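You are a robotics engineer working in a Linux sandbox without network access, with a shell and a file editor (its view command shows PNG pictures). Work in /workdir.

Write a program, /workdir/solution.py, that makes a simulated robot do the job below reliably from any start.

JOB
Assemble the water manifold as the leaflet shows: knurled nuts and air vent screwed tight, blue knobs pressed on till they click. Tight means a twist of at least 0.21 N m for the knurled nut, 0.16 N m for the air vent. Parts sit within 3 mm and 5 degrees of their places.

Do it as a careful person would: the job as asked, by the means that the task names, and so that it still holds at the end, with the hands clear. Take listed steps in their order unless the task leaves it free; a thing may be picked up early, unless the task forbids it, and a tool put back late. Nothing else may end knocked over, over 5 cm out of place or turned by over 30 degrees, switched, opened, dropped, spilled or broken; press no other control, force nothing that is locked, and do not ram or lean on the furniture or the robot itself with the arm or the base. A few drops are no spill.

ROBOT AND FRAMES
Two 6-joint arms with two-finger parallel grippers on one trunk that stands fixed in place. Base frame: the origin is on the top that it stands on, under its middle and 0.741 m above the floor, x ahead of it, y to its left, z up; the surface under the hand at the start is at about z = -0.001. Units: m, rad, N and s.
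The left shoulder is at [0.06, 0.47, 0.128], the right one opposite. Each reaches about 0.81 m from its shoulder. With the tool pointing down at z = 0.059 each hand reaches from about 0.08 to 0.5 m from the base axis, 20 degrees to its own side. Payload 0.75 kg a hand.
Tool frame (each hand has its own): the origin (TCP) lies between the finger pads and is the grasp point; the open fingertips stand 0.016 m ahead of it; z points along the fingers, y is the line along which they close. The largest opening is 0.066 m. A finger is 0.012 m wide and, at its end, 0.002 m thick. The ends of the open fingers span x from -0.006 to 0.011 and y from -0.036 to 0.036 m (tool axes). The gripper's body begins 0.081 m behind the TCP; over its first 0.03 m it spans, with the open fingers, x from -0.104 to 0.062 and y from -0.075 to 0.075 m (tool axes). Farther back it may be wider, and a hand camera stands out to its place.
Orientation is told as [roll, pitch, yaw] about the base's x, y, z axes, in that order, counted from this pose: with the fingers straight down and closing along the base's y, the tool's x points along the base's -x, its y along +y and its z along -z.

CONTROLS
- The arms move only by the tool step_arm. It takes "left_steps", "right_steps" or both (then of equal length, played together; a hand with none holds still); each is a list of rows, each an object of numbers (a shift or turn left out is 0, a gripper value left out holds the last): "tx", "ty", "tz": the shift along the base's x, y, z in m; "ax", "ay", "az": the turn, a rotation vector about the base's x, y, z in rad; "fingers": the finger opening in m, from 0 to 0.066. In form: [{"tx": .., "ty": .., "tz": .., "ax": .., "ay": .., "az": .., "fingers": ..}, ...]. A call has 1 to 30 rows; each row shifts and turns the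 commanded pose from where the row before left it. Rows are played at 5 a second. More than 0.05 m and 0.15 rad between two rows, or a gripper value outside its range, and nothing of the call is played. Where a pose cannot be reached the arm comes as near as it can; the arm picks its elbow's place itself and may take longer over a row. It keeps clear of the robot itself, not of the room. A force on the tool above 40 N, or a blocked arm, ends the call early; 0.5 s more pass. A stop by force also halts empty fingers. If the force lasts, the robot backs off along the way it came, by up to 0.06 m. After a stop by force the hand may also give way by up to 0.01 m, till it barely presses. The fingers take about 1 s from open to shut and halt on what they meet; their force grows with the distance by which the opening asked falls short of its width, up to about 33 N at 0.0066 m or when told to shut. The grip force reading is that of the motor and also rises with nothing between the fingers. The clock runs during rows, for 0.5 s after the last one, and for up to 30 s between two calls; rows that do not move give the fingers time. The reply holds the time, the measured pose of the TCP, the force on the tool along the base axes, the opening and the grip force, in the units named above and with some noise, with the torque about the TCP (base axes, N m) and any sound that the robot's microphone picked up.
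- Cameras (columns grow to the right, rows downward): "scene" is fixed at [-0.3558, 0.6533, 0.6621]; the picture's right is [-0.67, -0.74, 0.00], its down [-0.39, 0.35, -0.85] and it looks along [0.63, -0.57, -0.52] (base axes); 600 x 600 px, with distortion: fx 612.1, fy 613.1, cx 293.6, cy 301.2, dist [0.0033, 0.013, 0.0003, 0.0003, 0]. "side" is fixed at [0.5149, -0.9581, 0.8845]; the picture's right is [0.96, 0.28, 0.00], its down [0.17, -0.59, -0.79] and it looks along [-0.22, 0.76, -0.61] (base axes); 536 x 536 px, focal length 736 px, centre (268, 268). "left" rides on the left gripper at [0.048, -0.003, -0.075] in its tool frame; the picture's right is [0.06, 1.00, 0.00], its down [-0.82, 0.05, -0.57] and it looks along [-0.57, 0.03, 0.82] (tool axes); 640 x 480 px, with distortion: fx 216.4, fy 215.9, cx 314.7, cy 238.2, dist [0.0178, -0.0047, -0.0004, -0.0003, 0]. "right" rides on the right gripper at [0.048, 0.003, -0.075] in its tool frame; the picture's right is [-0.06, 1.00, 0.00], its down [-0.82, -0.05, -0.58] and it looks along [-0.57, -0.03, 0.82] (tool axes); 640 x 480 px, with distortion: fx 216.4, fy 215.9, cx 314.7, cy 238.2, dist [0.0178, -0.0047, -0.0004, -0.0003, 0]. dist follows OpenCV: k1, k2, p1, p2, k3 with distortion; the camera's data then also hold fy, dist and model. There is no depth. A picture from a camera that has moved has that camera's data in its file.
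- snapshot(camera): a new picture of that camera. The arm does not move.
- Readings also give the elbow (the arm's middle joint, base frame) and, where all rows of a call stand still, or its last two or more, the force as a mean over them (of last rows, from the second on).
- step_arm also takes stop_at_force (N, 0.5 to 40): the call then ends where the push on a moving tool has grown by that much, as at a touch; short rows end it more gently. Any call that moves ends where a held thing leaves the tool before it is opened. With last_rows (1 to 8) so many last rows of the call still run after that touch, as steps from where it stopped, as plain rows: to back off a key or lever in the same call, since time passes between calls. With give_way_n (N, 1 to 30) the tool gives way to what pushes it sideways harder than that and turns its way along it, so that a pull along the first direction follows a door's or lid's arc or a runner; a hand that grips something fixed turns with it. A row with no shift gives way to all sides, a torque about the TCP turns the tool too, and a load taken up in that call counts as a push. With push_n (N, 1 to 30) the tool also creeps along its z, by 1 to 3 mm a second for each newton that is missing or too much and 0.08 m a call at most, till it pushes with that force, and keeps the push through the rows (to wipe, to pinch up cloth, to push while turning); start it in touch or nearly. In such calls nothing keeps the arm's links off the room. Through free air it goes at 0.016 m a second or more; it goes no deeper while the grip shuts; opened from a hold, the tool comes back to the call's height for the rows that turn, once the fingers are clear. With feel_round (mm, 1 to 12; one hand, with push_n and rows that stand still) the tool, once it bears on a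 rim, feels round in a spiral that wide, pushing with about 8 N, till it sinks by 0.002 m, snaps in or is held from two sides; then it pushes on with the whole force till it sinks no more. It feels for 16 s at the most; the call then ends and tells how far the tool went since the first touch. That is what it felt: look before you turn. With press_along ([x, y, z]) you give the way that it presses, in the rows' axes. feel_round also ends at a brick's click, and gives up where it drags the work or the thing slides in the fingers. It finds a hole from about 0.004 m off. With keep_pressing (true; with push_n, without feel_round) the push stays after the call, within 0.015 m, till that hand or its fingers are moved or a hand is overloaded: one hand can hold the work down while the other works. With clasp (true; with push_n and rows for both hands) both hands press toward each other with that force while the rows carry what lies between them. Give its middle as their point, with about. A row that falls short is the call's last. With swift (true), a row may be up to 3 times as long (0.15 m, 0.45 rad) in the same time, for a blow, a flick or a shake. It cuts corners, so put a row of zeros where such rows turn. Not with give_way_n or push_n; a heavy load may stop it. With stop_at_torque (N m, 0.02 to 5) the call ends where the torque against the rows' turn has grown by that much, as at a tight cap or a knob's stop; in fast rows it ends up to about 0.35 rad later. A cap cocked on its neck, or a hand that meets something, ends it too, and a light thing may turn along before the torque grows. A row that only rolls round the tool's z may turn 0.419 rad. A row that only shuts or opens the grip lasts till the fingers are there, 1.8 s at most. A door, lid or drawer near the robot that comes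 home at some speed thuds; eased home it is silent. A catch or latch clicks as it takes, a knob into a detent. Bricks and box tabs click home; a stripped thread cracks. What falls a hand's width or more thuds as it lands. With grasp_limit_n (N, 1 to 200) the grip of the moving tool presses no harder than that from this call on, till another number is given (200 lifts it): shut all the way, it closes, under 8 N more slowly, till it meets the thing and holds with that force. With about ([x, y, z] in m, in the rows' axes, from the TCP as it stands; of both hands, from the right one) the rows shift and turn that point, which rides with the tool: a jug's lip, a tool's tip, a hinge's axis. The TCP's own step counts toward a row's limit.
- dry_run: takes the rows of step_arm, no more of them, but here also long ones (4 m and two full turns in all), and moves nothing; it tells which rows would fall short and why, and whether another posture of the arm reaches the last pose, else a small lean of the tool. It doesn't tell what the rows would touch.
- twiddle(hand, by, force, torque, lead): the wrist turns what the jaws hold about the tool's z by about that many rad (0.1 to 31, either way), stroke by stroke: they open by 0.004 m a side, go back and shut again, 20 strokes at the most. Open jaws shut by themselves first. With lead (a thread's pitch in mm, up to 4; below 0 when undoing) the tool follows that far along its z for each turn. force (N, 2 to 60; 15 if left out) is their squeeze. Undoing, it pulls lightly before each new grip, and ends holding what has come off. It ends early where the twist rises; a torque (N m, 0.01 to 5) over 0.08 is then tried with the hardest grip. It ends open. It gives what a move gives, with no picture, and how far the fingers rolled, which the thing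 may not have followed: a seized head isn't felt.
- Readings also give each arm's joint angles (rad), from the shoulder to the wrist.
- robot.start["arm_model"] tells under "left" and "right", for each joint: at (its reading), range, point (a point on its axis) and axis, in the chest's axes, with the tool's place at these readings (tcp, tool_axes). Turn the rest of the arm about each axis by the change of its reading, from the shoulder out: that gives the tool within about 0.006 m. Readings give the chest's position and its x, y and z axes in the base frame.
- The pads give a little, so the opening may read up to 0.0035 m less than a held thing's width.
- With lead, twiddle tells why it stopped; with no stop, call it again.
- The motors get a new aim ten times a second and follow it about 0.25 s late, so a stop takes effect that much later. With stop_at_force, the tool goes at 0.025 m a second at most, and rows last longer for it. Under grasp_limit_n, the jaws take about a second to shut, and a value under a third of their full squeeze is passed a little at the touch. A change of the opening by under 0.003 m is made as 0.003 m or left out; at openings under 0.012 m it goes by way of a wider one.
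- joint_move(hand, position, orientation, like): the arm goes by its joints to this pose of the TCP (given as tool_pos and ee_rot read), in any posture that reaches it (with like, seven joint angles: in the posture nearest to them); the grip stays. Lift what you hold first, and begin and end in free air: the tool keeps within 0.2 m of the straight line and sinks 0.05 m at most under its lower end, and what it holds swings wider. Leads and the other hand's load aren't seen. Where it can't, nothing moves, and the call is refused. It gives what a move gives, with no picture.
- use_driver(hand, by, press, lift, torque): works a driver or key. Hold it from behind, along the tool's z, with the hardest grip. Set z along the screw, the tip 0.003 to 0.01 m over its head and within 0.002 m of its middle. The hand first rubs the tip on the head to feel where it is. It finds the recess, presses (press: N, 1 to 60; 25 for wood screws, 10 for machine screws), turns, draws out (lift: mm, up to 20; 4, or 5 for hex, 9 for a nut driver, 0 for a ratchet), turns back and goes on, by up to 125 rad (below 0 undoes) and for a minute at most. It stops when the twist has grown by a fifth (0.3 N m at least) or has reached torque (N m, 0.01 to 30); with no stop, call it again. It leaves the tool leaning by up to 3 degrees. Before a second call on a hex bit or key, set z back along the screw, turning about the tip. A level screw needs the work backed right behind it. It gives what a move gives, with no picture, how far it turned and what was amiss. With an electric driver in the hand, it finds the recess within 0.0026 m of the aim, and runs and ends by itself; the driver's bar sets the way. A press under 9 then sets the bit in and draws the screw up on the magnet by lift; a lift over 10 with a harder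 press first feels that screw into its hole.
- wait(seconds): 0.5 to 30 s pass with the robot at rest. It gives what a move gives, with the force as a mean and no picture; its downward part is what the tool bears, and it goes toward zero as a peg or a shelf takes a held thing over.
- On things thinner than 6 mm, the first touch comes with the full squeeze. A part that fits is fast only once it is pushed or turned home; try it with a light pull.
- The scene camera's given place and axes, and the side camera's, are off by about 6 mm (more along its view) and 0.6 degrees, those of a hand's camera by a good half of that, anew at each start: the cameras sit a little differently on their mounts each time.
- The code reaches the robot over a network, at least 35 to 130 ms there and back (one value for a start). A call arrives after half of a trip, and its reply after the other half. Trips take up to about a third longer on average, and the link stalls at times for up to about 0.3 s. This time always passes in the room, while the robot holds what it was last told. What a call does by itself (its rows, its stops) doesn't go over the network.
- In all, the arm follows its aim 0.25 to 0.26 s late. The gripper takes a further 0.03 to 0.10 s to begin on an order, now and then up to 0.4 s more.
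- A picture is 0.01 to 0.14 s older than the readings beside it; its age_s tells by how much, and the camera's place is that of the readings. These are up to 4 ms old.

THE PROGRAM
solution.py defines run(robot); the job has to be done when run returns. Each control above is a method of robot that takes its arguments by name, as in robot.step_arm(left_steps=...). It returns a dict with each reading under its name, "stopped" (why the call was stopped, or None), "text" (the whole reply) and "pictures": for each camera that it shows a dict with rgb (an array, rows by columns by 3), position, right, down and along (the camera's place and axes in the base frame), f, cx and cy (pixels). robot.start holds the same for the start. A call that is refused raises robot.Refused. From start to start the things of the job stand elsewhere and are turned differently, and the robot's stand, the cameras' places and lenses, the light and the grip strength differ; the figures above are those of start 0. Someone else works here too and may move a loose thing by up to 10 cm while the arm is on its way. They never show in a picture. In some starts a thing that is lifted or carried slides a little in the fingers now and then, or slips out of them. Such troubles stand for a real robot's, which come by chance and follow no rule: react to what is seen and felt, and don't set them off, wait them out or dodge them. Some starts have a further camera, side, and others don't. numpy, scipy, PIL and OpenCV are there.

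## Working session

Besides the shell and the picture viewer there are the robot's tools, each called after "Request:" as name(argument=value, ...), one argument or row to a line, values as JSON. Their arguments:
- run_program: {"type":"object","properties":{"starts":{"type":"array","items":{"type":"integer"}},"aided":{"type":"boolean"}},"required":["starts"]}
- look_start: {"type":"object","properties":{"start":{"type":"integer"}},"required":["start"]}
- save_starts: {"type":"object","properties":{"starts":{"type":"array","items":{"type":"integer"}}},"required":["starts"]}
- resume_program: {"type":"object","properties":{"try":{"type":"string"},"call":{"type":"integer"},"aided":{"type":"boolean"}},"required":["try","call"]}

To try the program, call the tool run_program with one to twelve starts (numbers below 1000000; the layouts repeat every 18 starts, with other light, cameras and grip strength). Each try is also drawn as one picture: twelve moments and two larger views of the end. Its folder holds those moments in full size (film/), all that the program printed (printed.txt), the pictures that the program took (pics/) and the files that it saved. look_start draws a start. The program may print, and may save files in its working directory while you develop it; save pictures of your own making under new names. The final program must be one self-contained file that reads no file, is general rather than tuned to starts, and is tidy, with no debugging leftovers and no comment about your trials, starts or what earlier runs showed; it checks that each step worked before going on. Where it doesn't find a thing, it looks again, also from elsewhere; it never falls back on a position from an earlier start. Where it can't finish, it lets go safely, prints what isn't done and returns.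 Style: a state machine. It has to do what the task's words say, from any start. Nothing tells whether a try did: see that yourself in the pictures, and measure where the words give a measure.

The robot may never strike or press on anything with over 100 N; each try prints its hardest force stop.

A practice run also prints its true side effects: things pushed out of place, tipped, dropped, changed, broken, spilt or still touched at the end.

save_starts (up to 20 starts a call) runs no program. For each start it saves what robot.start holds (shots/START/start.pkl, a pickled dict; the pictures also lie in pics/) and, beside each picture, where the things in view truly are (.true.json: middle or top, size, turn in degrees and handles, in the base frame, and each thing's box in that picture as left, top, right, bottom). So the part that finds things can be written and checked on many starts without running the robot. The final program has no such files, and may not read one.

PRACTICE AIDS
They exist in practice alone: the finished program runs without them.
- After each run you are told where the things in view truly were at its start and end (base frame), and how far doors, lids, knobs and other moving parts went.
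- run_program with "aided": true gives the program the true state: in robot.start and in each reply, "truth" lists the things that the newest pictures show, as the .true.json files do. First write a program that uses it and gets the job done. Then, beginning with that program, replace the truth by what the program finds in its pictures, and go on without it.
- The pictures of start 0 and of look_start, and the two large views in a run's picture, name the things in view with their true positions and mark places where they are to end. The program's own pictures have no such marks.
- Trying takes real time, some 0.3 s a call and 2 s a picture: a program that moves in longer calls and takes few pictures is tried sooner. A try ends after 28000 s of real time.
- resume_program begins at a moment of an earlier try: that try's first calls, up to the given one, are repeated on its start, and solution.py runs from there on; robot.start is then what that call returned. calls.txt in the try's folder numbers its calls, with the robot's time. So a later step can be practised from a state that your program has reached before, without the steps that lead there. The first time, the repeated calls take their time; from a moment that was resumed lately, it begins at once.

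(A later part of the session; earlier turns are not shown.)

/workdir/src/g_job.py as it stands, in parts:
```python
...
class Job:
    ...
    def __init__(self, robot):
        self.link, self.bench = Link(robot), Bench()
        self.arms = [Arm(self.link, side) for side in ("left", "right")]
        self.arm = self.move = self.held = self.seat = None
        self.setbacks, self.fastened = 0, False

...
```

```bash
cd /workdir && cat src/d_parts.py src/b_things.py
```

```text
from c_vision import *


# ---------------------------------------------------------------- finding loose parts

class Part:
    """A part at a place in the board's frame."""

    def __init__(self, kind, middle, axis=EZ):
        self.kind, self.middle, self.axis = kind, np.array(middle), np.array(axis)
        self.pose = frame(swing(EZ, axis), middle)
        self.solids = kind.shape.solids_at(self.pose)
        self.tilt = angle(EZ, axis)

    def moved(self, pose):
        return Part(self.kind, carry(pose, self.middle), pose[:3, :3] @ self.axis)


class View:
    """A picture in which parts are sought; what is known already is blanked out."""

    def __init__(self, picture, known):
        self.picture, self.eye, self.back = picture, picture.camera[:3, 3], inverse(picture.camera)
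        self.open = np.pad(picture.free[2:-2, 2:-2], 2)
        self.blank(known, 2.5 * MM)
        lighter = self.against_ground()
        rough = cv2.blur(abs(lighter - cv2.GaussianBlur(lighter, (0, 0), 2)), (3, 3))
        odd = np.maximum(ramp(abs(lighter + 0.1), 0.2, 0.45), ramp(rough, 0.025, 0.07))
        brass, blue, red, plain = (picture.colours[name] for name in ("brass", "blue", "red", "plain"))
        dark, glare = ramp(-lighter, 0.4, 0.9), ramp(lighter, 0.15, 0.35)
        suits = {"brass": brass + (1 - np.maximum(brass, blue)) * np.maximum(0.3 * odd, 0.6 * glare + 0.5 * dark),
                 "steel": plain * (0.4 + 0.35 * odd), "blue": blue + 0.3 * plain * odd, "red": 2 * red - 0.5,
                 "white": plain * (0.4 + 0.6 * np.maximum(glare, picture.colours["light"])),
                 "dark": np.maximum(dark * (1 - blue), 0.5 * brass)}
        self.suits = 2 * np.stack([suits[name] for name in COLOURS], -1) - 1

    def against_ground(self):
        """How much lighter each pixel is than the board or the table behind it, as a logarithm."""
        height, width = self.open.shape
        rays = self.picture.rays(np.stack(np.meshgrid(np.arange(3.5, width, 8), np.arange(3.5, height, 8)), -1))
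        rays = cv2.resize(np.float32(rays @ self.back[:3, :3]), (width, height))
        beyond = beyond_board(self.eye + rays * self.eye[2] / np.maximum(-rays[..., 2:], 1e-3))
        grey = np.log(self.picture.smooth.mean(2) + 0.03)
        lighter = np.zeros_like(grey)
        for region in (beyond < 0, beyond >= 0):
            near = region & (self.open > 0) & (beyond < 40 * MM)
            if near.any():
                step = grey - np.median(grey[near][::7])
                usual = np.float32(region & (abs(step) < 0.35)) * self.open
                lighter += region * (step - cv2.blur(step * usual, (81, 81)) / (cv2.blur(usual, (81, 81)) + 0.01))
        return lighter

    def blank(self, solids, margin):
        self.open = self.open * self.picture.outside([carry(self.back, hull_of(solid, margin)) for solid in solids], 1)

    def pixels(self, points):
        pixels = np.clip(self.picture.project(carry(self.back, points)) + 0.5, 0, np.array(self.open.shape[::-1]) - 1)
        return pixels[..., 1].astype(int), pixels[..., 0].astype(int)

    def likeness(self, kind, middles, axes):
        """For each pose: the area that looks right less the area that looks wrong, the area that shows, the whole."""
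        points, colours, areas = kind.looks
        toward = unit(self.eye - middles)
        look = np.round(np.arccos(np.clip((toward * axes).sum(1), -1, 1)) / (5 * DEG)).astype(int)
        rows, columns = self.pixels(middles[:, None] + points[look] @ frames_along(axes, toward).transpose(0, 2, 1))
        shows = self.open[rows, columns]
        suits = self.suits[rows, columns, colours[look]] * shows
        patches = np.array([(suits * (colours[look] == COLOURS.index(name))).mean(1) for name in ("brass", "red")])
        return areas[look] * [suits.mean(1) + 2 * np.minimum(patches, 0).sum(0), shows.mean(1), 1 + 0 * look]

    def spots(self, colour):
        """The rays through the patches of a colour, each with the patch's size in square mm."""
        mask = np.uint8(self.picture.colours[colour] * self.open > 0.5)
        _, _, stats, middles = cv2.connectedComponentsWithStats(mask)
        rays = self.picture.rays(middles[1:])
        for count, local, ray in zip(stats[1:, 4], rays, rays @ self.back[:3, :3]):
            if ray[2] < -0.45 * length(ray) and count > 5:
                yield count * (self.eye[2] / ray[2] / self.picture.focal[0] / MM) ** 2 / length(local), ray

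    def point_on(self, ray, heights):
        return self.eye + np.multiply.outer((heights - self.eye[2]) / ray[2], ray)


def likeness(views, kind, middles, axes):
    """The same over several views, of which the near ones count more."""
    return sum(view.likeness(kind, middles, axes) * (0.25 / length(view.eye - middles[0])) ** 2 for view in views)


def tilted_axes(tilt, count):
    """Axes with that tilt, headed all round."""
    return turn(np.outer(np.arange(count if np.sin(tilt) > 0.1 else 1) * 2 * np.pi / count, EZ)) @ turn(tilt * EY) @ EZ


def resting_axes(kind, stance, point):
    """The ways a part can rest in that stance near the point, also tipped over the board's edge."""
    axes = tilted_axes(stance * DEG, 24)
    if abs(beyond_board(point) - 8 * MM) > max(kind.height, 25 * MM):
        return axes
    outward = np.eye(3)[(abs(point[:2]) - BOARD_HALF).argmax()] * np.sign(point)
    tips = (0, 17) if kind.tall else (0, 16, 23, 31)
    return np.vstack([axes @ turn(np.cross(EZ, outward) * tip * DEG).T for tip in tips])


def climb(views, kind, middles, axes):
    """The likeliest pose near the given ones, as a part, with its likeness."""
    random = np.random.default_rng(0)
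    for spread in (6, 3, 1.5, 0.7):
        best = np.argsort(-likeness(views, kind, middles, axes)[0])[np.arange(120) % min(len(axes), 6)]
        steps = random.normal(0, spread, (120, 3)) * (np.arange(120) >= 6)[:, None]
        axes = np.einsum("nij,nj->ni", turn(steps * EZ * 2 * DEG), axes[best])
        middles = kind.rest(middles[best] + steps * MM, axes)
    scores = likeness(views, kind, middles, axes)
    best = scores[0].argmax()
    return Part(kind, middles[best], axes[best]), scores[:, best]


def explain(views, view, colour, ray):
    """The part that best explains a patch of colour, with its likeness."""
    point, found = view.point_on(ray, 10 * MM), []
    views = [other for other in views if other is view or other.likeness(KNOB, point[None], EZ[None])[1] > 0]
    for kind in (kind for kind in KINDS if kind.cue == colour):
        for stance in kind.stances:
            axes, middles = resting_axes(kind, stance, point), []
            for height in kind.cue_heights:
                middle = np.tile(point, (len(axes), 1))
                for _ in range(2):
                    middle = view.point_on(ray, (kind.rest(middle, axes) + height * axes)[:, 2]) - height * axes
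                middles.append(middle)
            axes = np.tile(axes, (len(middles), 1))
            found.append(climb(views, kind, kind.rest(np.vstack(middles), axes), axes))
    found.sort(key=lambda f: -f[1][0])  # DEV
    found[0][0].rival = found[1][1][0] / max(found[0][1][0], 1), found[1][0].kind.name, round(found[1][0].tilt / DEG)  # DEV
    return max(found, key=lambda pair: pair[1][0])


def on_bench(point):
    """Whether loose parts can lie there; the leaflet stands behind the board's left half."""
    return beyond_board(point) < 130 * MM and point[0] < (195 if point[1] > -50 * MM else 240) * MM


def find_parts(views, where=on_bench):
    """The parts that the views show, each blanked out as it is found."""
    parts = []
    for colour in ("red", "blue", "brass"):
        spots = sorted(((size, ray, view) for view in views for size, ray in view.spots(colour)), key=lambda s: -s[0])
        for size, ray, view in spots:
            point = view.point_on(ray, 15 * MM)
            if 15 < size < 2500 and where(point) and view.open[view.pixels(point)]:
                part, (right, shows, whole) = explain(views, view, colour, ray)
                part.info = "%s %d q %.2f shows %.2f rival %.2f %s %d" % (colour, size, right / max(shows, 1), shows / whole, *part.rival)  # DEV
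                if right > part.kind.least_like * max(shows, 0.5 * whole):
                    parts.append(part)
                    for other in views:
                        other.blank(part.solids, 2 * MM)
                else: log("   no", part.kind.name, fmt(part.middle), part.info)  # DEV
    return parts


def fit_part(picture, part, shifts, tilts, axes=np.eye(3), others=(), offsets=np.zeros((1, 6))):
    """The part as the picture's edges show it, and their agreement from 0 to 1.

    It may be off by the shifts and tilts along the given axes, and is sought from each of the offsets.
    """
    back, both = inverse(picture.camera), np.kron(np.eye(2), axes)
    seen = np.kron(np.eye(2), back[:3, :3]) @ both
    others = [(carry(back, a), carry(back, b), r) for a, b, r in others]
    fit = max((Fit(picture, part.kind.shape, back @ part.pose, seen @ inverse(spread_of(shifts, tilts)) @ seen.T,
                   carry(back, part.middle), others, back @ nudged(part.pose, both @ offset), spacing=2)
               for offset in offsets), key=lambda f: f.score)
    picture.fits.append(fit)  # DEV
    pose = picture.camera @ fit.pose
    return Part(part.kind, pose[:3, 3], pose[:3, 2]), fit.score


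def fit_resting(picture, part, others):
    on_edge = abs(beyond_board(part.middle)) < max(part.kind.height / 2, part.kind.radius)
    tipped = on_edge and min(abs(part.tilt - stance * DEG) for stance in part.kind.stances) > 2 * DEG
    tilt = (6 if tipped else 0.5) * DEG
    return fit_part(picture, part, mm(3, 3, 0.4), [tilt, tilt, 8 * DEG], others=others)


def fit_held(picture, part, tool):
    """A part between the fingers can slide along them and swivel about the line of their closing."""
    unmasked = copy(picture)
    unmasked.free = np.ones_like(picture.free)
    offsets = [np.r_[mm(x, 0, z), 0, pitch * DEG, 0]
               for x, z, pitch in ((0, 0, 0), (4, 2, 0), (-4, -2, 0), (0, 7, 0), (0, 0, 14), (0, 0, -14))]
    return fit_part(unmasked, part, mm(2.5, 0.4, 2.5), np.array([1, 5, 1]) * DEG, tool[:3, :3], offsets=offsets)


def fit_seated(picture, part, others):
    """A part on a port can stand proud of its seat."""
    offsets = [np.r_[0, 0, z, 0, 0, 0] for z in np.arange(0, part.kind.entry_z - part.kind.home_z, 4 * MM)]
    return fit_part(picture, part, mm(0.15, 0.15, 8), 1.5 * DEG, others=others, offsets=offsets)


class Bench:
    """What is known of the work: the loose parts, and the bar with the parts that are fitted to it."""

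    def __init__(self):
        self.loose, self.fitted, self.shape, self.bar = [], [], BAR, np.eye(4)
        self.seats = [Part(kind, [*port[:2], kind.home_z])
                      for kind in KINDS for port in ([VENT_PORT] if kind is VENT else VALVE_PORTS)]

    fixed_solids = property(lambda self: self.shape.solids_at(self.bar))
    open_seats = property(lambda self: [seat for seat in self.seats if seat not in self.fitted])

    def loose_solids(self, skip=None):
        return [solid for part in self.loose if part is not skip for solid in part.solids]

    def at_level(self, seat, level):
        """The seat's part with its middle at that level over the bar as it stands."""
        return Part(seat.kind, carry(self.bar, [*seat.middle[:2], level]))

    def fill(self, seat):
        self.fitted.append(seat)
        self.shape = self.shape.joined(seat.kind.shape, seat.pose)

    def take_stock(self, pictures):
        self.loose = find_parts([View(picture, self.fixed_solids) for picture in pictures])

    def review(self, picture, around, skip=None, load=()):
        """Brings the loose parts near a point up to date, and returns those that are new there."""
        view, kept = View(picture, self.fixed_solids + list(load)), []
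        for part in self.loose:
            right, shows, whole = view.likeness(part.kind, part.middle[None], part.axis[None])[:, 0]
            gone = length(part.middle - around) < 0.08 and shows > 0.8 * whole and right < -0.5 * shows
            if gone: log("   gone", part.kind.name, fmt(part.middle), right / shows)  # DEV
            if part is not skip and not gone:
                kept.append(part)
        view.blank([solid for part in kept for solid in part.solids], 3 * MM)
        new = find_parts([view], lambda point: on_bench(point) and length(point - around) < 0.12)
        self.loose = kept + new
        return new

    def find_again(self, picture, part):
        """The part as a picture from nearby shows it, or None if it has gone."""
        found = [new for new in self.review(picture, part.middle, skip=part) if new.kind is part.kind]
        nearest = min(found, key=lambda new: length(new.middle - part.middle), default=None)
        if nearest is None or length(nearest.middle - part.middle) > 15 * MM:
            exact, score = fit_resting(picture, part, self.fixed_solids)
            log("  again: unseen %.2f" % score, versus(exact))  # DEV
            if score < 0.5:
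                return nearest
        else:
            self.loose.remove(nearest)
            exact, score = fit_resting(picture, nearest, self.fixed_solids)
            log("  again %.2f" % score, versus(nearest), versus(exact), nearest.info)  # DEV
            if score < 0.3:
                exact = nearest
        self.loose.append(exact)
        return exact
from a_geometry import *


# ---------------------------------------------------------------- what the things look like
# Board frame: origin in the middle of the board's top, x away from the robot, y to its left.

BOARD_HALF = np.array([150, 290]) * MM
TABLE_Z = -8 * MM
BAR_X, BAR_Z, BAR_HALF, PORT_Z = -70 * MM, 30 * MM, 152 * MM, 64 * MM
VALVE_PORTS = [np.array([BAR_X, y * MM, PORT_Z]) for y in (100, 40, -20, -80)]
VENT_PORT = np.array([BAR_X, -136 * MM, PORT_Z])
HOLDERS = np.array([(-99, 196, 0), (-41, 196, 0), (-99, 254, 0), (-41, 254, 0), (80, -240, 0)]) * MM


def mm(*values):
    return np.array(values, float) * MM


def board_shape():
    shape = Shape()
    corners = [mm(-150, -290, -1.4), mm(150, -290, -1.4), mm(150, 290, -1.4), mm(-150, 290, -1.4)]
    for a, b in zip(corners, corners[1:] + corners[:1]):
        for k in range(4):
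            shape.line(a + (b - a) * k / 4, a + (b - a) * (k + 1) / 4)
    return shape


def bar_shape():
    """The bare manifold bar where it nominally stands."""
    shape = Shape()
    shape.cylinder(mm(-70, -152.2, 30), mm(-70, 122, 30), 18.15 * MM, rims=(1, 0))
    shape.cylinder(mm(-70, 122, 30), mm(-70, 138, 30), 22 * MM, rims=(0, 0), wall=0)
    shape.cylinder(mm(-70, 138, 30), mm(-70, 152.8, 30), 12.8 * MM, rims=(0, 1))
    for port in VALVE_PORTS + [VENT_PORT]:
        shape.cylinder(port - mm(0, 0, 14), port, 11 * MM, rims=(0, 1), wall=0)
        shape.circle(port, EZ, 8.6 * MM)
    for port in VALVE_PORTS:
        y = port[1] / MM
        shape.cylinder(mm(-87, y, 26.8), mm(-109.6, y, 26.8), 9.7 * MM, rims=(0, 0.5), wall=0.5)
        label = [mm(-87.25, y - 13.2, 39.5), mm(-87.25, y + 13.2, 39.5),
                 mm(-82.3, y + 13.2, 44.8), mm(-82.3, y - 13.2, 44.8)]
        for a, b in zip(label, label[1:] + label[:1]):
            shape.line(a, b, facing=(-1, 0, 0.7))
    for y in (-108, 70):
        for side in (-1, 1):
            shape.line(mm(-116, y + side * 10.8, 3.6), mm(-85, y + side * 10.8, 3.6))
            shape.line(mm(-55, y + side * 10.8, 3.6), mm(-24, y + side * 10.8, 3.6))
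            shape.line(mm(-70 + side * 49.8, y - 7, 3.6), mm(-70 + side * 49.8, y + 7, 3.6))
            shape.circle(mm(-70, y + side * 5.15, 30), EY, 19.35 * MM)
    return shape


def finger_shape(opening):
    """The straight edges of both fingers in the tool's frame."""
    edges = [((7.65, 0.1, 16.15), (-0.4, 0.15, 16.35)), ((-2.15, 0.35, 14.4), (-25.6, 6.9, -49.8)),
             ((8.5, 3.8, 14.45), (15.35, 19.45, -20.15)), ((9.6, 6.75, -41.35), (6.85, 4.8, -25.75)),
             ((10.85, 7.0, -43.7), (19.15, 7.95, -52.5)), ((11.9, 8.35, -55.2), (-0.85, 8.15, -55.25))]
    shape = Shape()
    for side in (-1, 1):
        for ends in edges:
            shape.line(*[(mm(*end) + EY * opening / 2) * [1, side, 1] for end in ends])
    return shape


def finger_hulls(opening):
    """Corners of convex pieces that cover both fingers, in the tool's frame."""
    wedge = mm((8.7, 0, 16.3), (-1.4, 0, 16.4), (8.5, 2.5, 16), (-26, 7, -50), (-18, 7.5, -60), (15.5, 20, -21),
               (10, 7, -43), (-18, 30, -60))
    root = mm((10, 7, -43), (22, 7, -45), (27, 8, -53), (16, 9, -58), (-18, 8, -60), (-18, 9, -72),
              (17, 45, -30), (27, 45, -50), (-18, 45, -72))
    return [(hull + EY * opening / 2) * [1, side, 1] for hull in (wedge, root) for side in (-1, 1)]


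COLOURS = ["brass", "steel", "blue", "red", "white", "dark"]


@dataclass(eq=False)
class Kind:
    """A kind of round part. Its frame sits in its middle, with z along its axis."""

    name: str
    stack: list         # cylinders (bottom, top, radius, colour), in mm above its foot
    discs: list         # marks on their ends (height, radius, colour), in mm
    cue: str            # the colour by which it is sought
    least_like: float   # how well a picture has to match to show one
    stances: tuple      # the tilts at which it can rest on a flat top, in degrees
    grip_height: float  # where it is pinched, above its middle
    grip_width: float
    levels: np.ndarray  # its middle's height when clear of its seat, where feeling begins, loosely on, and home
    push: float         # the force that takes it on
    torque: float       # the twist that tightens it; none for a push fit

    def __post_init__(self):
        self.height, self.radius = self.stack[-1][1] * MM, max(radius for _, _, radius, _ in self.stack) * MM
        self.tall = self.height > 2 * self.radius
        self.clear_z, self.entry_z, self.loose_z, self.home_z = self.levels
        self.cue_heights = [self.at((a + b) / 2)[2] for a, b, _, colour in self.stack if colour == self.cue]
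        self.shape = Shape()
        for bottom, top, radius, _ in self.stack:
            self.shape.cylinder(self.at(bottom), self.at(top), radius * MM)
        for height, radius, _ in self.discs:
            self.shape.circle(self.at(height), EZ, radius * MM)

    def at(self, height):
        return (height * MM - self.height / 2) * EZ

    @cached_property
    def skin(self):
        """Points of the surface with their normals, areas and colours."""
        rings = []
        for bottom, top, radius, colour in self.stack:
            rings += [(radius, z, 0, COLOURS.index(colour)) for z in np.arange(bottom + 0.5, top)]
            for z, up in ((bottom, -1), (top, 1)):
                for r in np.arange(0.5, radius):
                    mark = next((mark for height, edge, mark in self.discs if height == z and r < edge), colour)
                    rings.append((r, z, up, COLOURS.index(mark)))
        radius, z, up, colour = np.repeat(rings, 48, axis=0).T
        t = np.arange(len(z)) * 2 * np.pi / 48
        normals = np.c_[np.cos(t) * (up == 0), np.sin(t) * (up == 0), up]
        points = np.c_[radius * np.cos(t), radius * np.sin(t), z] * MM + self.at(0)
        return points, normals, radius * 2 * np.pi / 48, colour.astype(int)

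    @cached_property
    def looks(self):
        """For views 5 degrees apart: even samples of what shows, their colours, and its area in square mm."""
        points, normals, areas, colours = self.skin
        picks, totals = [], []
        for eye in turn(np.outer(np.arange(0, 181, 5) * DEG, EY)) @ EZ:
            showing = np.cumsum(areas * np.maximum(normals @ eye, 0) * ~hidden(points, eye, self.shape.solids, -1e-4))
            picks.append(np.searchsorted(showing, (np.arange(200) + 0.5) / 200 * showing[-1]))
            totals.append(showing[-1])
        return points[np.array(picks)], colours[np.array(picks)], np.array(totals)

    def rest(self, middles, axes):
        """The middles, raised or lowered till the part touches the board or the table."""
        points = middles[:, None] + self.skin[0][::11] @ frames_along(axes, -EZ).transpose(0, 2, 1)
        return middles + np.outer((ground(points) - points[..., 2]).max(1), EZ)


def beyond_board(points):
    """How far outside the board's edge the points lie, negative on the board."""
    return np.maximum(abs(points[..., 0]) - BOARD_HALF[0], abs(points[..., 1]) - BOARD_HALF[1])


def ground(points):
    return np.where(beyond_board(points) > 0, TABLE_Z, 0)


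BOARD, BAR = board_shape(), bar_shape()
INSERT = Kind("valve insert",
              [(0, 13, 6.8, "brass"), (13, 16, 10.8, "steel"), (16, 32, 6, "steel"), (32, 46, 3.9, "brass")], [],
              cue="brass", least_like=0.17, stances=(0, 104), grip_height=2 * MM, grip_width=11.5 * MM,
              levels=mm(87, 86, 81, 73), push=24, torque=0)
NUT = Kind("knurled nut", [(0, 16, 15.5, "brass")], [(16, 6.7, "dark"), (0, 11.3, "dark")],
           cue="brass", least_like=0.36, stances=(0, 90, 180), grip_height=1.5 * MM, grip_width=30.7 * MM,
           levels=mm(104, 84, 68.5, 64), push=3, torque=0.3)
VENT = Kind("air vent", [(0, 12, 7, "brass"), (12, 45, 14.7, "steel"), (45, 53, 5, "red")], [],
            cue="red", least_like=0.15, stances=(0, 90), grip_height=1.5 * MM, grip_width=29 * MM,
            levels=mm(90.5, 90.5, 83, 79), push=4, torque=0.25)
KNOB = Kind("valve knob", [(0, 16, 18.3, "blue"), (16, 19, 15.5, "blue")], [(19, 9, "white")],
            cue="blue", least_like=0.4, stances=(0, 90, 180), grip_height=0, grip_width=35.8 * MM,
            levels=mm(105.5, 105, 100, 94), push=24, torque=0)
KINDS = [INSERT, NUT, VENT, KNOB]
```

```bash
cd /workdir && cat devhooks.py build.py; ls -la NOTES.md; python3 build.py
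```

```text
import pickle as _pickle, time as _time, os as _os
np.set_printoptions(precision=4,suppress=True,linewidth=170)
LOGF=None; RB=None; QUIET=False; MAXCALLS=2600; MAXSECS=5400; _T0=_time.time()
class Logged:
    def __init__(s,robot):
        s._r=robot; s.start=robot.start; s.Refused=robot.Refused; s._f=open('log.pkl','wb'); s._n=0; s.last=robot.start; s.truth=robot.start.get('truth')
        s._put('start',{},robot.start)
    def _put(s,name,kw,r):
        d={k:v for k,v in r.items() if k!='pictures'}
        d['pictures']={c:{k:v for k,v in p.items() if k!='rgb'} for c,p in r.get('pictures',{}).items()}
        _pickle.dump((s._n,name,kw,d),s._f); s._f.flush()
    def note(s,tag,data):
        _pickle.dump((s._n,'note',tag,data),s._f); s._f.flush()
    def __getattr__(s,name):
        def call(**kw):
            s._n+=1
            if s._n>MAXCALLS or _time.time()-_T0>MAXSECS: print('WATCHDOG',s._n,flush=True); _os._exit(3)
            r=getattr(s._r,name)(**kw); s._put(name,kw,r); s.truth=r.get('truth') or s.truth
            if 'left_tool_pos' in r: s.last=r
            ex={k:v for k,v in r.items() if not k.startswith(('left_','right_','chest')) and 'joints allow' not in k and k not in('text','truth','pictures','time','taken') and v is not None}
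            if ex: log('   >',name,str(ex)[:300])
            return r
        return call
def log(*a):
    if LOGF: print(RB._n,*a,file=LOGF)
    elif not QUIET: print(*a)
def note(tag,data):
    if RB: RB.note(tag,data)
def fmt(v):
    v=np.asarray(v); return '['+' '.join('%.1f'%x for x in v[:3]/MM)+(' | '+' '.join('%.1f'%x for x in v[3:]/DEG) if len(v)>3 else '')+']'
def sketch(pic,fits=None,sc=1,crop=None):
    crop=[0,0,pic.width,pic.height] if crop is None else [max(0,int(v)) for v in crop]
    im=(pic.rgb[crop[1]:crop[3],crop[0]:crop[2],::-1]*255).astype(np.uint8)
    if not im.size: return np.zeros((9,9,3),np.uint8)
    im=cv2.resize(im,None,fx=sc,fy=sc,interpolation=cv2.INTER_CUBIC)
    for f in (getattr(pic,'fits',[]) if fits is None else fits):
        m=getattr(f,'match',f)
        if not len(m.pixels): continue
        for p,w in zip(m.pixels,m.nearest(np.zeros(len(m.pixels)),0.8)[1]):
            x,y=np.round((p-crop[:2]+.5)*sc-.5).astype(int); cv2.circle(im,(x,y),int(sc>2),(0,255,0) if w>.3 else (0,0,255),-1)
    return im
def keep(pic,tag,crop=(215,95,415,295),sc=2):
    if LOGF:
        _os.makedirs('dbg',exist_ok=True); cv2.imwrite('dbg/%04d_%s.jpg'%(RB._n,tag.replace(' ','_')),sketch(pic,None,sc,crop),[1,92])
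def true_parts(truth=None):
    b=[t for t in RB.start['truth'] if t['name']=='water manifold board'][0]
    B=frame(turn(EZ*(b['yaw']+90)*DEG),b['centre'])
    return B,[(t['name'],carry(inverse(B),t['centre']),t.get('tilt'),t.get('yaw')) for t in (truth or RB.truth)]
def versus(part):
    if not RB or not RB.truth: return ''
    try: T=[t for t in true_parts()[1] if t[0]==part.kind.name]
    except IndexError: return ''
    if not T: return '(no truth)'
    t=min(T,key=lambda t:length(t[1]-part.middle)); return 'err%s t%d/%s'%(fmt(part.middle-t[1]),round(part.tilt/DEG),t[2]) if length(t[1]-part.middle)<.03 else '(no truth)'
def show(m):
    return '%s %s %s t%d -> %s cost %.1f pitch %d lean %d/%d open %d'%(m.arm.side[0],m.part.kind.name[-6:],fmt(m.part.middle),m.part.tilt/DEG,'seat %d'%(m.seat.middle[1]/MM) if m.seat else 'ASIDE '+fmt(m.goal.middle),m.cost,m.pitch/DEG,angle(-EZ,m.grasp[:3,2])/DEG,angle(-EZ,m.release[:3,2])/DEG,m.opening/MM)
def trace(job,state):
    log('==',state.name,'t%d'%job.link.reply['time'],'real %d cpu %d'%(_time.time()-_T0,_time.process_time()))
#!/usr/bin/env python3
"""build.py [final | main.py]: joins src/*.py into solution.py; lines marked '# DEV' are dropped from the final one."""
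import sys,glob,re
arg=sys.argv[1] if len(sys.argv)>1 else ''
text=''
for f in sorted(glob.glob('/workdir/src/[a-z]_*.py')):
    s=re.sub(r'^from [a-z]_\w+ import \*\n','',open(f).read(),flags=re.M)
    text+=('\n\n' if text else '')+s.strip('\n')+'\n'
if arg=='final':
    text=''.join(l for l in text.splitlines(True) if not l.rstrip().endswith('# DEV'))
else:
    text+='\n\n'+open('/workdir/devhooks.py').read()
    if arg: text+='\n\n'+open(arg).read()
    text+='\n\n_run=run\ndef run(robot):\n    global RB,LOGF\n    LOGF=open("dev.txt","w",buffering=1); RB=Logged(robot); _run(RB)\n'
    open('/workdir/sol_dev.py','w').write(text)
open('/workdir/solution.py','w').write(text); compile(text,'solution.py','exec'); print(len(text.splitlines()),'lines')
-rw-r--r-- 1 agent agent 4349 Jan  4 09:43 NOTES.md
1751 lines
```

```bash
cd /workdir && sed -i 's/self.arm = self.move = self.held = self.seat = None/self.arm = self.move = self.held = self.seat = self.level = None/' src/g_job.py && sed -i 's/MAXSECS=5400/MAXSECS=3600/' devhooks.py && python3 build.py
```

```text
1751 lines
```

Request:
run_program(
  starts=[18,21,23],
  aided=true,
)

```text
start 18: the program ran to its end; ended at 438 s after 183 calls; force stops 0; side effects: none; picture: runs/017_start18/film.png
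truly, at the start (base frame, m): valve insert middle [0.127, 0.173, 0.031], turned 109.0 degrees; valve insert middle [0.133, 0.231, 0.031], turned 121.0 degrees; valve insert middle [0.221, 0.234, 0.031], turned 24.0 degrees; valve insert middle [0.36, 0.174, 0.031], turned -142.0 degrees; knurled nut middle [0.322, 0.239, 0.016], turned -83.0 degrees; valve knob middle [0.177, -0.259, 0.017], turned -93.0 degrees; knurled nut middle [0.377, 0.04, 0.016], turned -35.0 degrees; valve knob middle [0.252, -0.263, 0.017], turned -93.0 degrees; knurled nut middle [0.41, 0.2, 0.016], turned 103.0 degrees; valve knob middle [0.294, 0.051, 0.017], turned 16.0 degrees; knurled nut middle [0.385, -0.047, 0.016], turned 39.0 degrees; valve knob middle [0.322, -0.029, 0.017], turned 38.0 degrees; air vent middle [0.089, -0.209, 0.019], turned -160.0 degrees; manifold bar middle [0.195, -0.016, 0.04], turned -93.0 degrees; water manifold board middle [0.265, -0.019, 0.008], turned -93.0 degrees; water manifold leaflet middle [0.576, 0.218, 0.133], turned -94.0 degrees
truly, at the end (base frame, m): valve insert middle [0.128, 0.172, 0.031], turned 109.0 degrees; valve insert middle [0.202, 0.082, 0.081], turned -164.0 degrees; valve insert middle [0.2, 0.022, 0.082], turned 75.0 degrees; valve insert middle [0.36, 0.172, 0.031], turned -142.0 degrees; knurled nut middle [0.322, 0.237, 0.016], turned -83.0 degrees; valve knob middle [0.178, -0.261, 0.017], turned -93.0 degrees; knurled nut middle [0.378, 0.038, 0.016], turned -35.0 degrees; valve knob middle [0.253, -0.265, 0.017], turned -93.0 degrees; knurled nut middle [0.41, 0.199, 0.016], turned 103.0 degrees; valve knob middle [0.294, 0.05, 0.017], turned 16.0 degrees; knurled nut middle [0.385, -0.048, 0.016], turned 39.0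 degrees; valve knob middle [0.322, -0.03, 0.017], turned 38.0 degrees; air vent middle [0.089, -0.21, 0.018], turned -161.0 degrees; folded teal t-shirt middle [0.49, -0.489, 0.035], turned 88.0 degrees; folded teal t-shirt middle [0.489, -0.484, 0.014], turned 86.0 degrees; linen tray middle [0.49, -0.486, 0.006], turned 87.0 degrees
Not done: the valve insert at +40 mm along the bar.
Not done: the valve insert at -20 mm along the bar.
Not done: the valve insert at -80 mm along the bar.
Not done: the knurled nut at +100 mm along the bar.
Not done: the knurled nut at +40 mm along the bar.
Not done: the knurled nut at -20 mm along the bar.
Not done: the knurled nut at -80 mm along the bar.
Not done: the air vent at -136 mm along the bar.
Not done: the valve knob at +100 mm along the bar.
Not done: the valve knob at +40 mm along the bar.
Not done: the valve knob at -20 mm along the bar.
Not done: the valve knob at -80 mm along the bar.

start 21: the program ran to its end; ended at 1457 s after 794 calls; force stops 0; side effects: none; picture: runs/017_start21/film.png
truly, at the start (base frame, m): valve insert middle [0.123, 0.147, 0.022], turned 141.0 degrees; valve insert middle [0.178, 0.172, 0.022], turned -102.0 degrees; valve insert middle [0.078, 0.248, 0.001], turned -104.0 degrees; valve insert middle [0.365, 0.103, 0.022], turned -92.0 degrees; knurled nut middle [0.32, 0.191, 0.008], turned -102.0 degrees; valve knob middle [0.21, -0.301, 0.009], turned -64.0 degrees; knurled nut middle [0.254, -0.111, 0.008], turned 128.0 degrees; valve knob middle [0.031, -0.261, 0.008], turned 76.0 degrees; knurled nut middle [0.439, 0.18, 0.006], turned -125.0 degrees; valve knob middle [0.255, -0.042, 0.009], turned -9.0 degrees; knurled nut middle [0.359, 0.007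, 0.008], turned -160.0 degrees; valve knob middle [0.353, -0.102, 0.009], turned 117.0 degrees; air vent middle [0.31, -0.293, 0.015], turned 169.0 degrees; manifold bar middle [0.167, -0.028, 0.032], turned -102.0 degrees; water manifold board middle [0.235, -0.041, 0.0], turned -102.0 degrees; teal t-shirt middle [0.48, -0.271, 0.023], its own corners (two of the hem, then the upper outer ends) [[0.559, -0.283, -0.007], [0.487, -0.276, -0.007], [0.453, -0.164, -0.007], [0.518, -0.357, -0.007]], the middle of its top edge [0.403, -0.231, -0.003], 20% lying open
truly, at the end (base frame, m): valve insert middle [0.151, -0.106, 0.073], turned 138.0 degrees; valve insert middle [0.164, -0.049, 0.073], turned -46.0 degrees; valve insert middle [0.189, 0.069, 0.073], turned 70.0 degrees; valve insert middle [0.176, 0.01, 0.073], turned -48.0 degrees; knurled nut middle [0.189, 0.069, 0.063], turned -94.0 degrees; valve knob middle [0.164, -0.049, 0.093], turned -128.0 degrees; knurled nut middle [0.151, -0.107, 0.063], turned 61.0 degrees; valve knob middle [0.151, -0.106, 0.093], turned -79.0 degrees; knurled nut middle [0.176, 0.01, 0.063], turned 130.0 degrees; valve knob middle [0.189, 0.069, 0.093], turned -58.0 degrees; knurled nut middle [0.164, -0.048, 0.063], turned 133.0 degrees; valve knob middle [0.176, 0.01, 0.093], turned 50.0 degrees; air vent middle [0.139, -0.162, 0.078], turned 160.0 degrees; folded teal t-shirt middle [0.386, -0.541, 0.027], turned 79.0 degrees; folded teal t-shirt middle [0.386, -0.535, 0.006], turned 77.0 degrees; linen tray middle [0.387, -0.538, -0.002], turned 78.0 degrees
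The manifold is assembled.

start 23: the program ran to its end; ended at 579 s after 260 calls; force stops 0; side effects: none; picture: runs/017_start23/film.png
truly, at the start (base frame, m): valve insert middle [0.181, 0.317, 0.015], turned 38.0 degrees; valve insert middle [0.209, 0.257, 0.023], turned 122.0 degrees; valve insert middle [0.303, 0.319, 0.023], turned -90.0 degrees; valve insert middle [0.371, 0.126, 0.023], turned -132.0 degrees; knurled nut middle [0.392, 0.301, 0.008], turned 17.0 degrees; valve knob middle [0.259, -0.142, 0.009], turned 71.0 degrees; knurled nut middle [0.466, 0.184, 0.008], turned 36.0 degrees; valve knob middle [0.34, -0.181, 0.009], turned -90.0 degrees; knurled nut middle [0.506, 0.069, 0.004], turned -9.0 degrees; valve knob middle [0.361, 0.024, 0.009], turned -75.0 degrees; knurled nut middle [0.476, -0.087, 0.008], turned 52.0 degrees; valve knob middle [0.44, 0.085, 0.009], turned 93.0 degrees; air vent middle [0.425, -0.182, 0.026], turned -90.0 degrees; manifold bar middle [0.271, 0.063, 0.032], turned -90.0 degrees; water manifold board middle [0.341, 0.064, 0.0], turned -90.0 degrees; teal t-shirt middle [0.627, -0.112, 0.024], its own corners (two of the hem, then the upper outer ends) [[0.707, -0.108, -0.007], [0.634, -0.116, -0.007], [0.579, -0.013, -0.007], [0.682, -0.189, -0.007]], the middle of its top edge [0.544, -0.089, -0.003], 20% lying open
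truly, at the end (base frame, m): valve insert middle [0.274, 0.041, 0.074], turned 78.0 degrees; valve insert middle [0.274, 0.161, 0.073], turned 169.0 degrees; valve insert middle [0.273, 0.101, 0.073], turned -55.0 degrees; valve insert middle [0.371, 0.125, 0.023], turned -132.0 degrees; knurled nut middle [0.393, 0.3, 0.008], turned 17.0 degrees; valve knob middle [0.26, -0.144, 0.009], turned 71.0 degrees; knurled nut middle [0.467, 0.183, 0.008], turned 36.0 degrees; valve knob middle [0.341, -0.183, 0.009], turned -90.0 degrees; knurled nut middle [0.507, 0.068, 0.004], turned -7.0 degrees; valve knob middle [0.362, 0.023, 0.009], turned -75.0 degrees; knurled nut middle [0.477, -0.088, 0.008], turned 52.0 degrees; valve knob middle [0.441, 0.084, 0.009], turned 93.0 degrees; air vent middle [0.426, -0.183, 0.026], turned -90.0 degrees; folded teal t-shirt middle [0.589, -0.396, 0.027], turned 90.0 degrees; folded teal t-shirt middle [0.588, -0.39, 0.006], turned 89.0 degrees; linen tray middle [0.589, -0.393, -0.002], turned 90.0 degrees
Not done: the valve insert at -20 mm along the bar.
Not done: the valve insert at -80 mm along the bar.
Not done: the knurled nut at +100 mm along the bar.
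Not done: the knurled nut at +40 mm along the bar.
Not done: the knurled nut at -20 mm along the bar.
Not done: the knurled nut at -80 mm along the bar.
Not done: the air vent at -136 mm along the bar.
Not done: the valve knob at +100 mm along the bar.
Not done: the valve knob at +40 mm along the bar.
Not done: the valve knob at -20 mm along the bar.
Not done: the valve knob at -80 mm along the bar.
```

```bash
cd /workdir && cat runs/017_start18/printed.txt | head -20; grep -v "settle\|  see " runs/017_start18/dev.txt | cut -c1-200 | head -110
```

```text
Not done: the valve insert at +40 mm along the bar.
Not done: the valve insert at -20 mm along the bar.
Not done: the valve insert at -80 mm along the bar.
Not done: the knurled nut at +100 mm along the bar.
Not done: the knurled nut at +40 mm along the bar.
Not done: the knurled nut at -20 mm along the bar.
Not done: the knurled nut at -80 mm along the bar.
Not done: the air vent at -136 mm along the bar.
Not done: the valve knob at +100 mm along the bar.
Not done: the valve knob at +40 mm along the bar.
Not done: the valve knob at -20 mm along the bar.
Not done: the valve knob at -80 mm along the bar.
0 == ORIENT t0 real 0 cpu 0
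8 == SURVEY t18 real 15 cpu 1
8   route 7 crowd 0
10   route 7 crowd 0
12   route 11 crowd 0
14   route 29 crowd 0
15   route 27 crowd 0
17   route 7 crowd 0
19   route 11 crowd 0
21    no valve knob [188.8 -381.9 10.3] blue 2020 q 0.20 shows 1.00 rival 0.88 valve knob 180
21    no valve knob [265.4 -233.0 1.5] blue 228 q -0.03 shows 1.00 rival -50.95 valve knob 90
21    no valve knob [254.1 -122.3 10.3] blue 139 q 0.15 shows 0.82 rival 0.91 valve knob 180
21    no valve knob [265.3 -232.7 1.5] blue 110 q -0.03 shows 1.00 rival -53.16 valve knob 90
21    no valve knob [262.3 -176.5 10.3] blue 81 q 0.27 shows 0.86 rival 0.88 valve knob 180
21    no valve knob [231.2 -139.6 10.3] blue 35 q 0.12 shows 0.95 rival 0.92 valve knob 180
21    no valve knob [185.5 -388.7 10.3] blue 35 q 0.19 shows 1.00 rival 0.60 valve knob 180
21    no valve knob [184.9 -411.0 10.3] blue 33 q -0.01 shows 1.00 rival -18.60 valve knob 180
21    no valve knob [230.4 -100.1 10.3] blue 28 q -0.17 shows 0.80 rival -160.16 valve knob 180
21    no valve knob [221.4 -142.5 1.5] blue 26 q 0.02 shows 1.00 rival -3.08 valve knob 90
21    no valve knob [179.1 -391.1 10.3] blue 21 q 0.09 shows 1.00 rival 0.17 valve knob 180
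21   found air vent [-167.0 -202.3 11.1] 106 err[-1.1 -3.3 0.1] t106/108 red 27 q 0.47 shows 0.70 rival -0.40 air vent 17
21   found valve knob [0.3 -245.5 9.5] 0 err[0.5 -1.1 0.5] t0/0 blue 1101 q 0.96 shows 0.67 rival 0.75 valve knob 180
21   found valve knob [57.3 -7.0 9.5] 0 err[-0.2 -0.0 0.5] t0/0 blue 1081 q 0.81 shows 0.70 rival 0.68 valve knob 180
21   found valve knob [25.1 71.0 9.5] 0 err[-0.2 -0.5 0.5] t0/0 blue 1051 q 0.92 shows 1.00 rival 0.68 valve knob 180
21   found valve knob [-75.8 -245.7 9.5] 0 err[-0.5 -1.4 0.5] t0/0 blue 1048 q 0.95 shows 0.51 rival 0.76 valve knob 180
21   found knurled nut [134.0 226.6 8.0] 0 err[0.7 0.3 -0.0] t0/0 brass 1003 q 0.85 shows 1.00 rival 0.89 knurled nut 90
21   found knurled nut [109.9 63.7 8.0] 0 err[1.1 -1.1 -0.0] t0/0 brass 922 q 0.88 shows 1.00 rival 0.79 knurled nut 90
21   found knurled nut [43.2 260.1 8.0] 0 err[-0.2 -0.6 -0.0] t0/0 brass 914 q 0.86 shows 0.88 rival 0.81 knurled nut 90
21   found knurled nut [121.4 -22.5 8.0] 0 err[0.1 -0.8 -0.0] t0/0 brass 901 q 0.84 shows 0.86 rival 0.81 knurled nut 90
21   found valve insert [-148.6 184.4 23.0] 0 err[-0.7 -0.1 -0.0] t0/0 brass 194 q 0.47 shows 1.00 rival 0.12 valve insert 103
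21   found valve insert [83.6 197.1 23.0] 0 err[-1.2 -0.6 -0.0] t0/0 brass 108 q 0.42 shows 0.93 rival -0.05 valve insert 104
21   found valve insert [-145.9 242.1 23.0] 0 err[-1.0 -0.7 -0.0] t0/0 brass 100 q 0.45 shows 0.84 rival 0.16 valve insert 104
21   found valve insert [-58.0 250.3 23.0] 0 err[-0.8 -0.1 -0.0] t0/0 brass 96 q 0.41 shows 0.88 rival 0.20 valve insert 92
21 == CHOOSE t45 real 42 cpu 5
21 == APPROACH t45 real 43 cpu 5
21   move l insert [-145.9 242.1 23.0] t0 -> seat 100 cost 1.2 pitch 0 lean 0/0 open 29
21   route 28 crowd 0
22   route 23 crowd 0
24   again 0.54 err[-0.1 0.4 -0.0] t0/0 err[0.2 -0.1 -0.0] t0/0 brass 130 q 0.48 shows 1.00 rival 0.40 valve insert 104
24 == PICK t61 real 54 cpu 6
30   width 11.6 32.4 [3.1 -0.1 15.3]
31 == PUT_ON t71 real 62 cpu 6
31   route 27 crowd 9
33   held 0.48 [2.6 0.0 16.7] change [-0.5 0.0 1.4] -0.3 err[1.0 1.0 -2.0] t0/1
38    > step_arm {'stopped': 'stopped in row 6 (left hand): it sank and bears again, or is held from two sides; the commanded pose is now the measured one', 'the left tool went since the first touch':
38   proud [1.3 -0.7 -6.6] [ 0.  -2.4  4.5]
39 == CHECK t93 real 113 cpu 6
41   route 2 crowd 2
43   CHECK valve insert 0.64 level 74.0 True err[0.3 0.4 1.5] t1/0
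43 == CHOOSE t98 real 117 cpu 6
43 == APPROACH t98 real 118 cpu 7
43   move l insert [-58.0 250.3 23.0] t0 -> seat 40 cost 1.3 pitch 0 lean 0/0 open 29
43   route 22 crowd 0
45   again 0.67 err[-0.8 0.9 -0.0] t0/0 err[-0.1 -0.2 -0.0] t1/0 brass 104 q 0.43 shows 1.00 rival 0.59 valve insert 104
45 == PICK t104 real 123 cpu 7
55   width 11.6 32.7 [1.2 1.5 14.7]
56 == PUT_ON t118 real 136 cpu 7
56   route 28 crowd 9
58   held 0.44 [1.2 0.1 14.6] change [-0.0 0.1 -0.1] -1.4 err[-0.7 -0.5 -1.1] t2/1
65    > step_arm {'stopped': 'stopped in row 6 (left hand): it sank and bears again, or is held from two sides; the commanded pose is now the measured one', 'the left tool went since the first touch':
65   proud [5.8 0.2 3.3] [-0.6  2.5 -0.8]
66    > step_arm {'the left tool went since the first touch': [0.0002, 0.0001, -0.0014]}
66   proud [5.8 0.5 2.1] [-10.5   8.2  11.2]
67 == CHECK t159 real 239 cpu 7
69   route 3 crowd 3
71   CHECK valve insert 0.56 level 82.9 True err[-3.2 -0.7 4.0] t1/12
71 == PRESS_HOME t164 real 243 cpu 7
81    > step_arm {'the left tool went since the first touch': [0.0001, 0.0, -0.0023]}
82 == CHECK t194 real 313 cpu 8
84   route 3 crowd 3
86   CHECK valve insert 0.53 level 85.4 True err[-3.5 -0.9 7.5] t1/10
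86 == PRESS_HOME t198 real 318 cpu 8
95    > step_arm {'the left tool went since the first touch': [0.0001, 0.0002, -0.0014]}
96 == CHECK t227 real 386 cpu 8
98   route 3 crowd 3
100   CHECK valve insert 0.45 level 85.1 True err[-2.2 1.6 7.5] t2/9
100 == PRESS_HOME t232 real 390 cpu 8
110    > step_arm {'the left tool went since the first touch': [0.0001, -0.0002, -0.0027]}
111 == CHECK t262 real 460 cpu 8
113   route 3 crowd 3
115   CHECK valve insert 0.57 level 82.3 True err[-3.3 -0.5 5.5] t1/8
115 == PRESS_HOME t266 real 464 cpu 8
125    > step_arm {'the left tool went since the first touch': [0.0, 0.0001, -0.0025]}
126 == CHECK t296 real 532 cpu 8
128   route 3 crowd 3
130   CHECK valve insert 0.63 level 81.9 True err[-2.4 -1.0 5.6] t2/7
130 == PRESS_HOME t300 real 536 cpu 8
140    > step_arm {'the left tool went since the first touch': [-0.0002, -0.0001, -0.003]}
141 == CHECK t330 real 605 cpu 9
143   route 3 crowd 3
145   CHECK valve insert 0.62 level 79.3 True err[-2.1 0.3 3.7] t1/6
145 == PRESS_HOME t334 real 609 cpu 9
152    > step_arm {'the left tool went since the first touch': [0.0, 0.0, -0.0021]}
153 == CHECK t361 real 675 cpu 9
155   route 3 crowd 3
157   CHECK valve insert 0.67 level 78.2 True err[-2.5 -0.3 4.0] t2/6
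157 == PRESS_HOME t366 real 679 cpu 9
165    > step_arm {'the left tool went since the first touch': [0.0003, -0.0001, -0.0017]}
166 == CHECK t393 real 751 cpu 9
168   route 2 crowd 2
170   CHECK valve insert 0.67 level 76.8 True err[-2.1 0.1 3.1] t1/4
170 == PRESS_HOME t398 real 755 cpu 9
176    > step_arm {'the left tool went since the first touch': [0.0002, 0.0, -0.0016]}
177 == CHECK t424 real 824 cpu 9
179   route 2 crowd 2
181   CHECK valve insert 0.69 level 75.7 True err[-1.9 0.8 1.8] t1/3
181 == RETREAT t428 real 828 cpu 10
181   route 38 crowd 0
```

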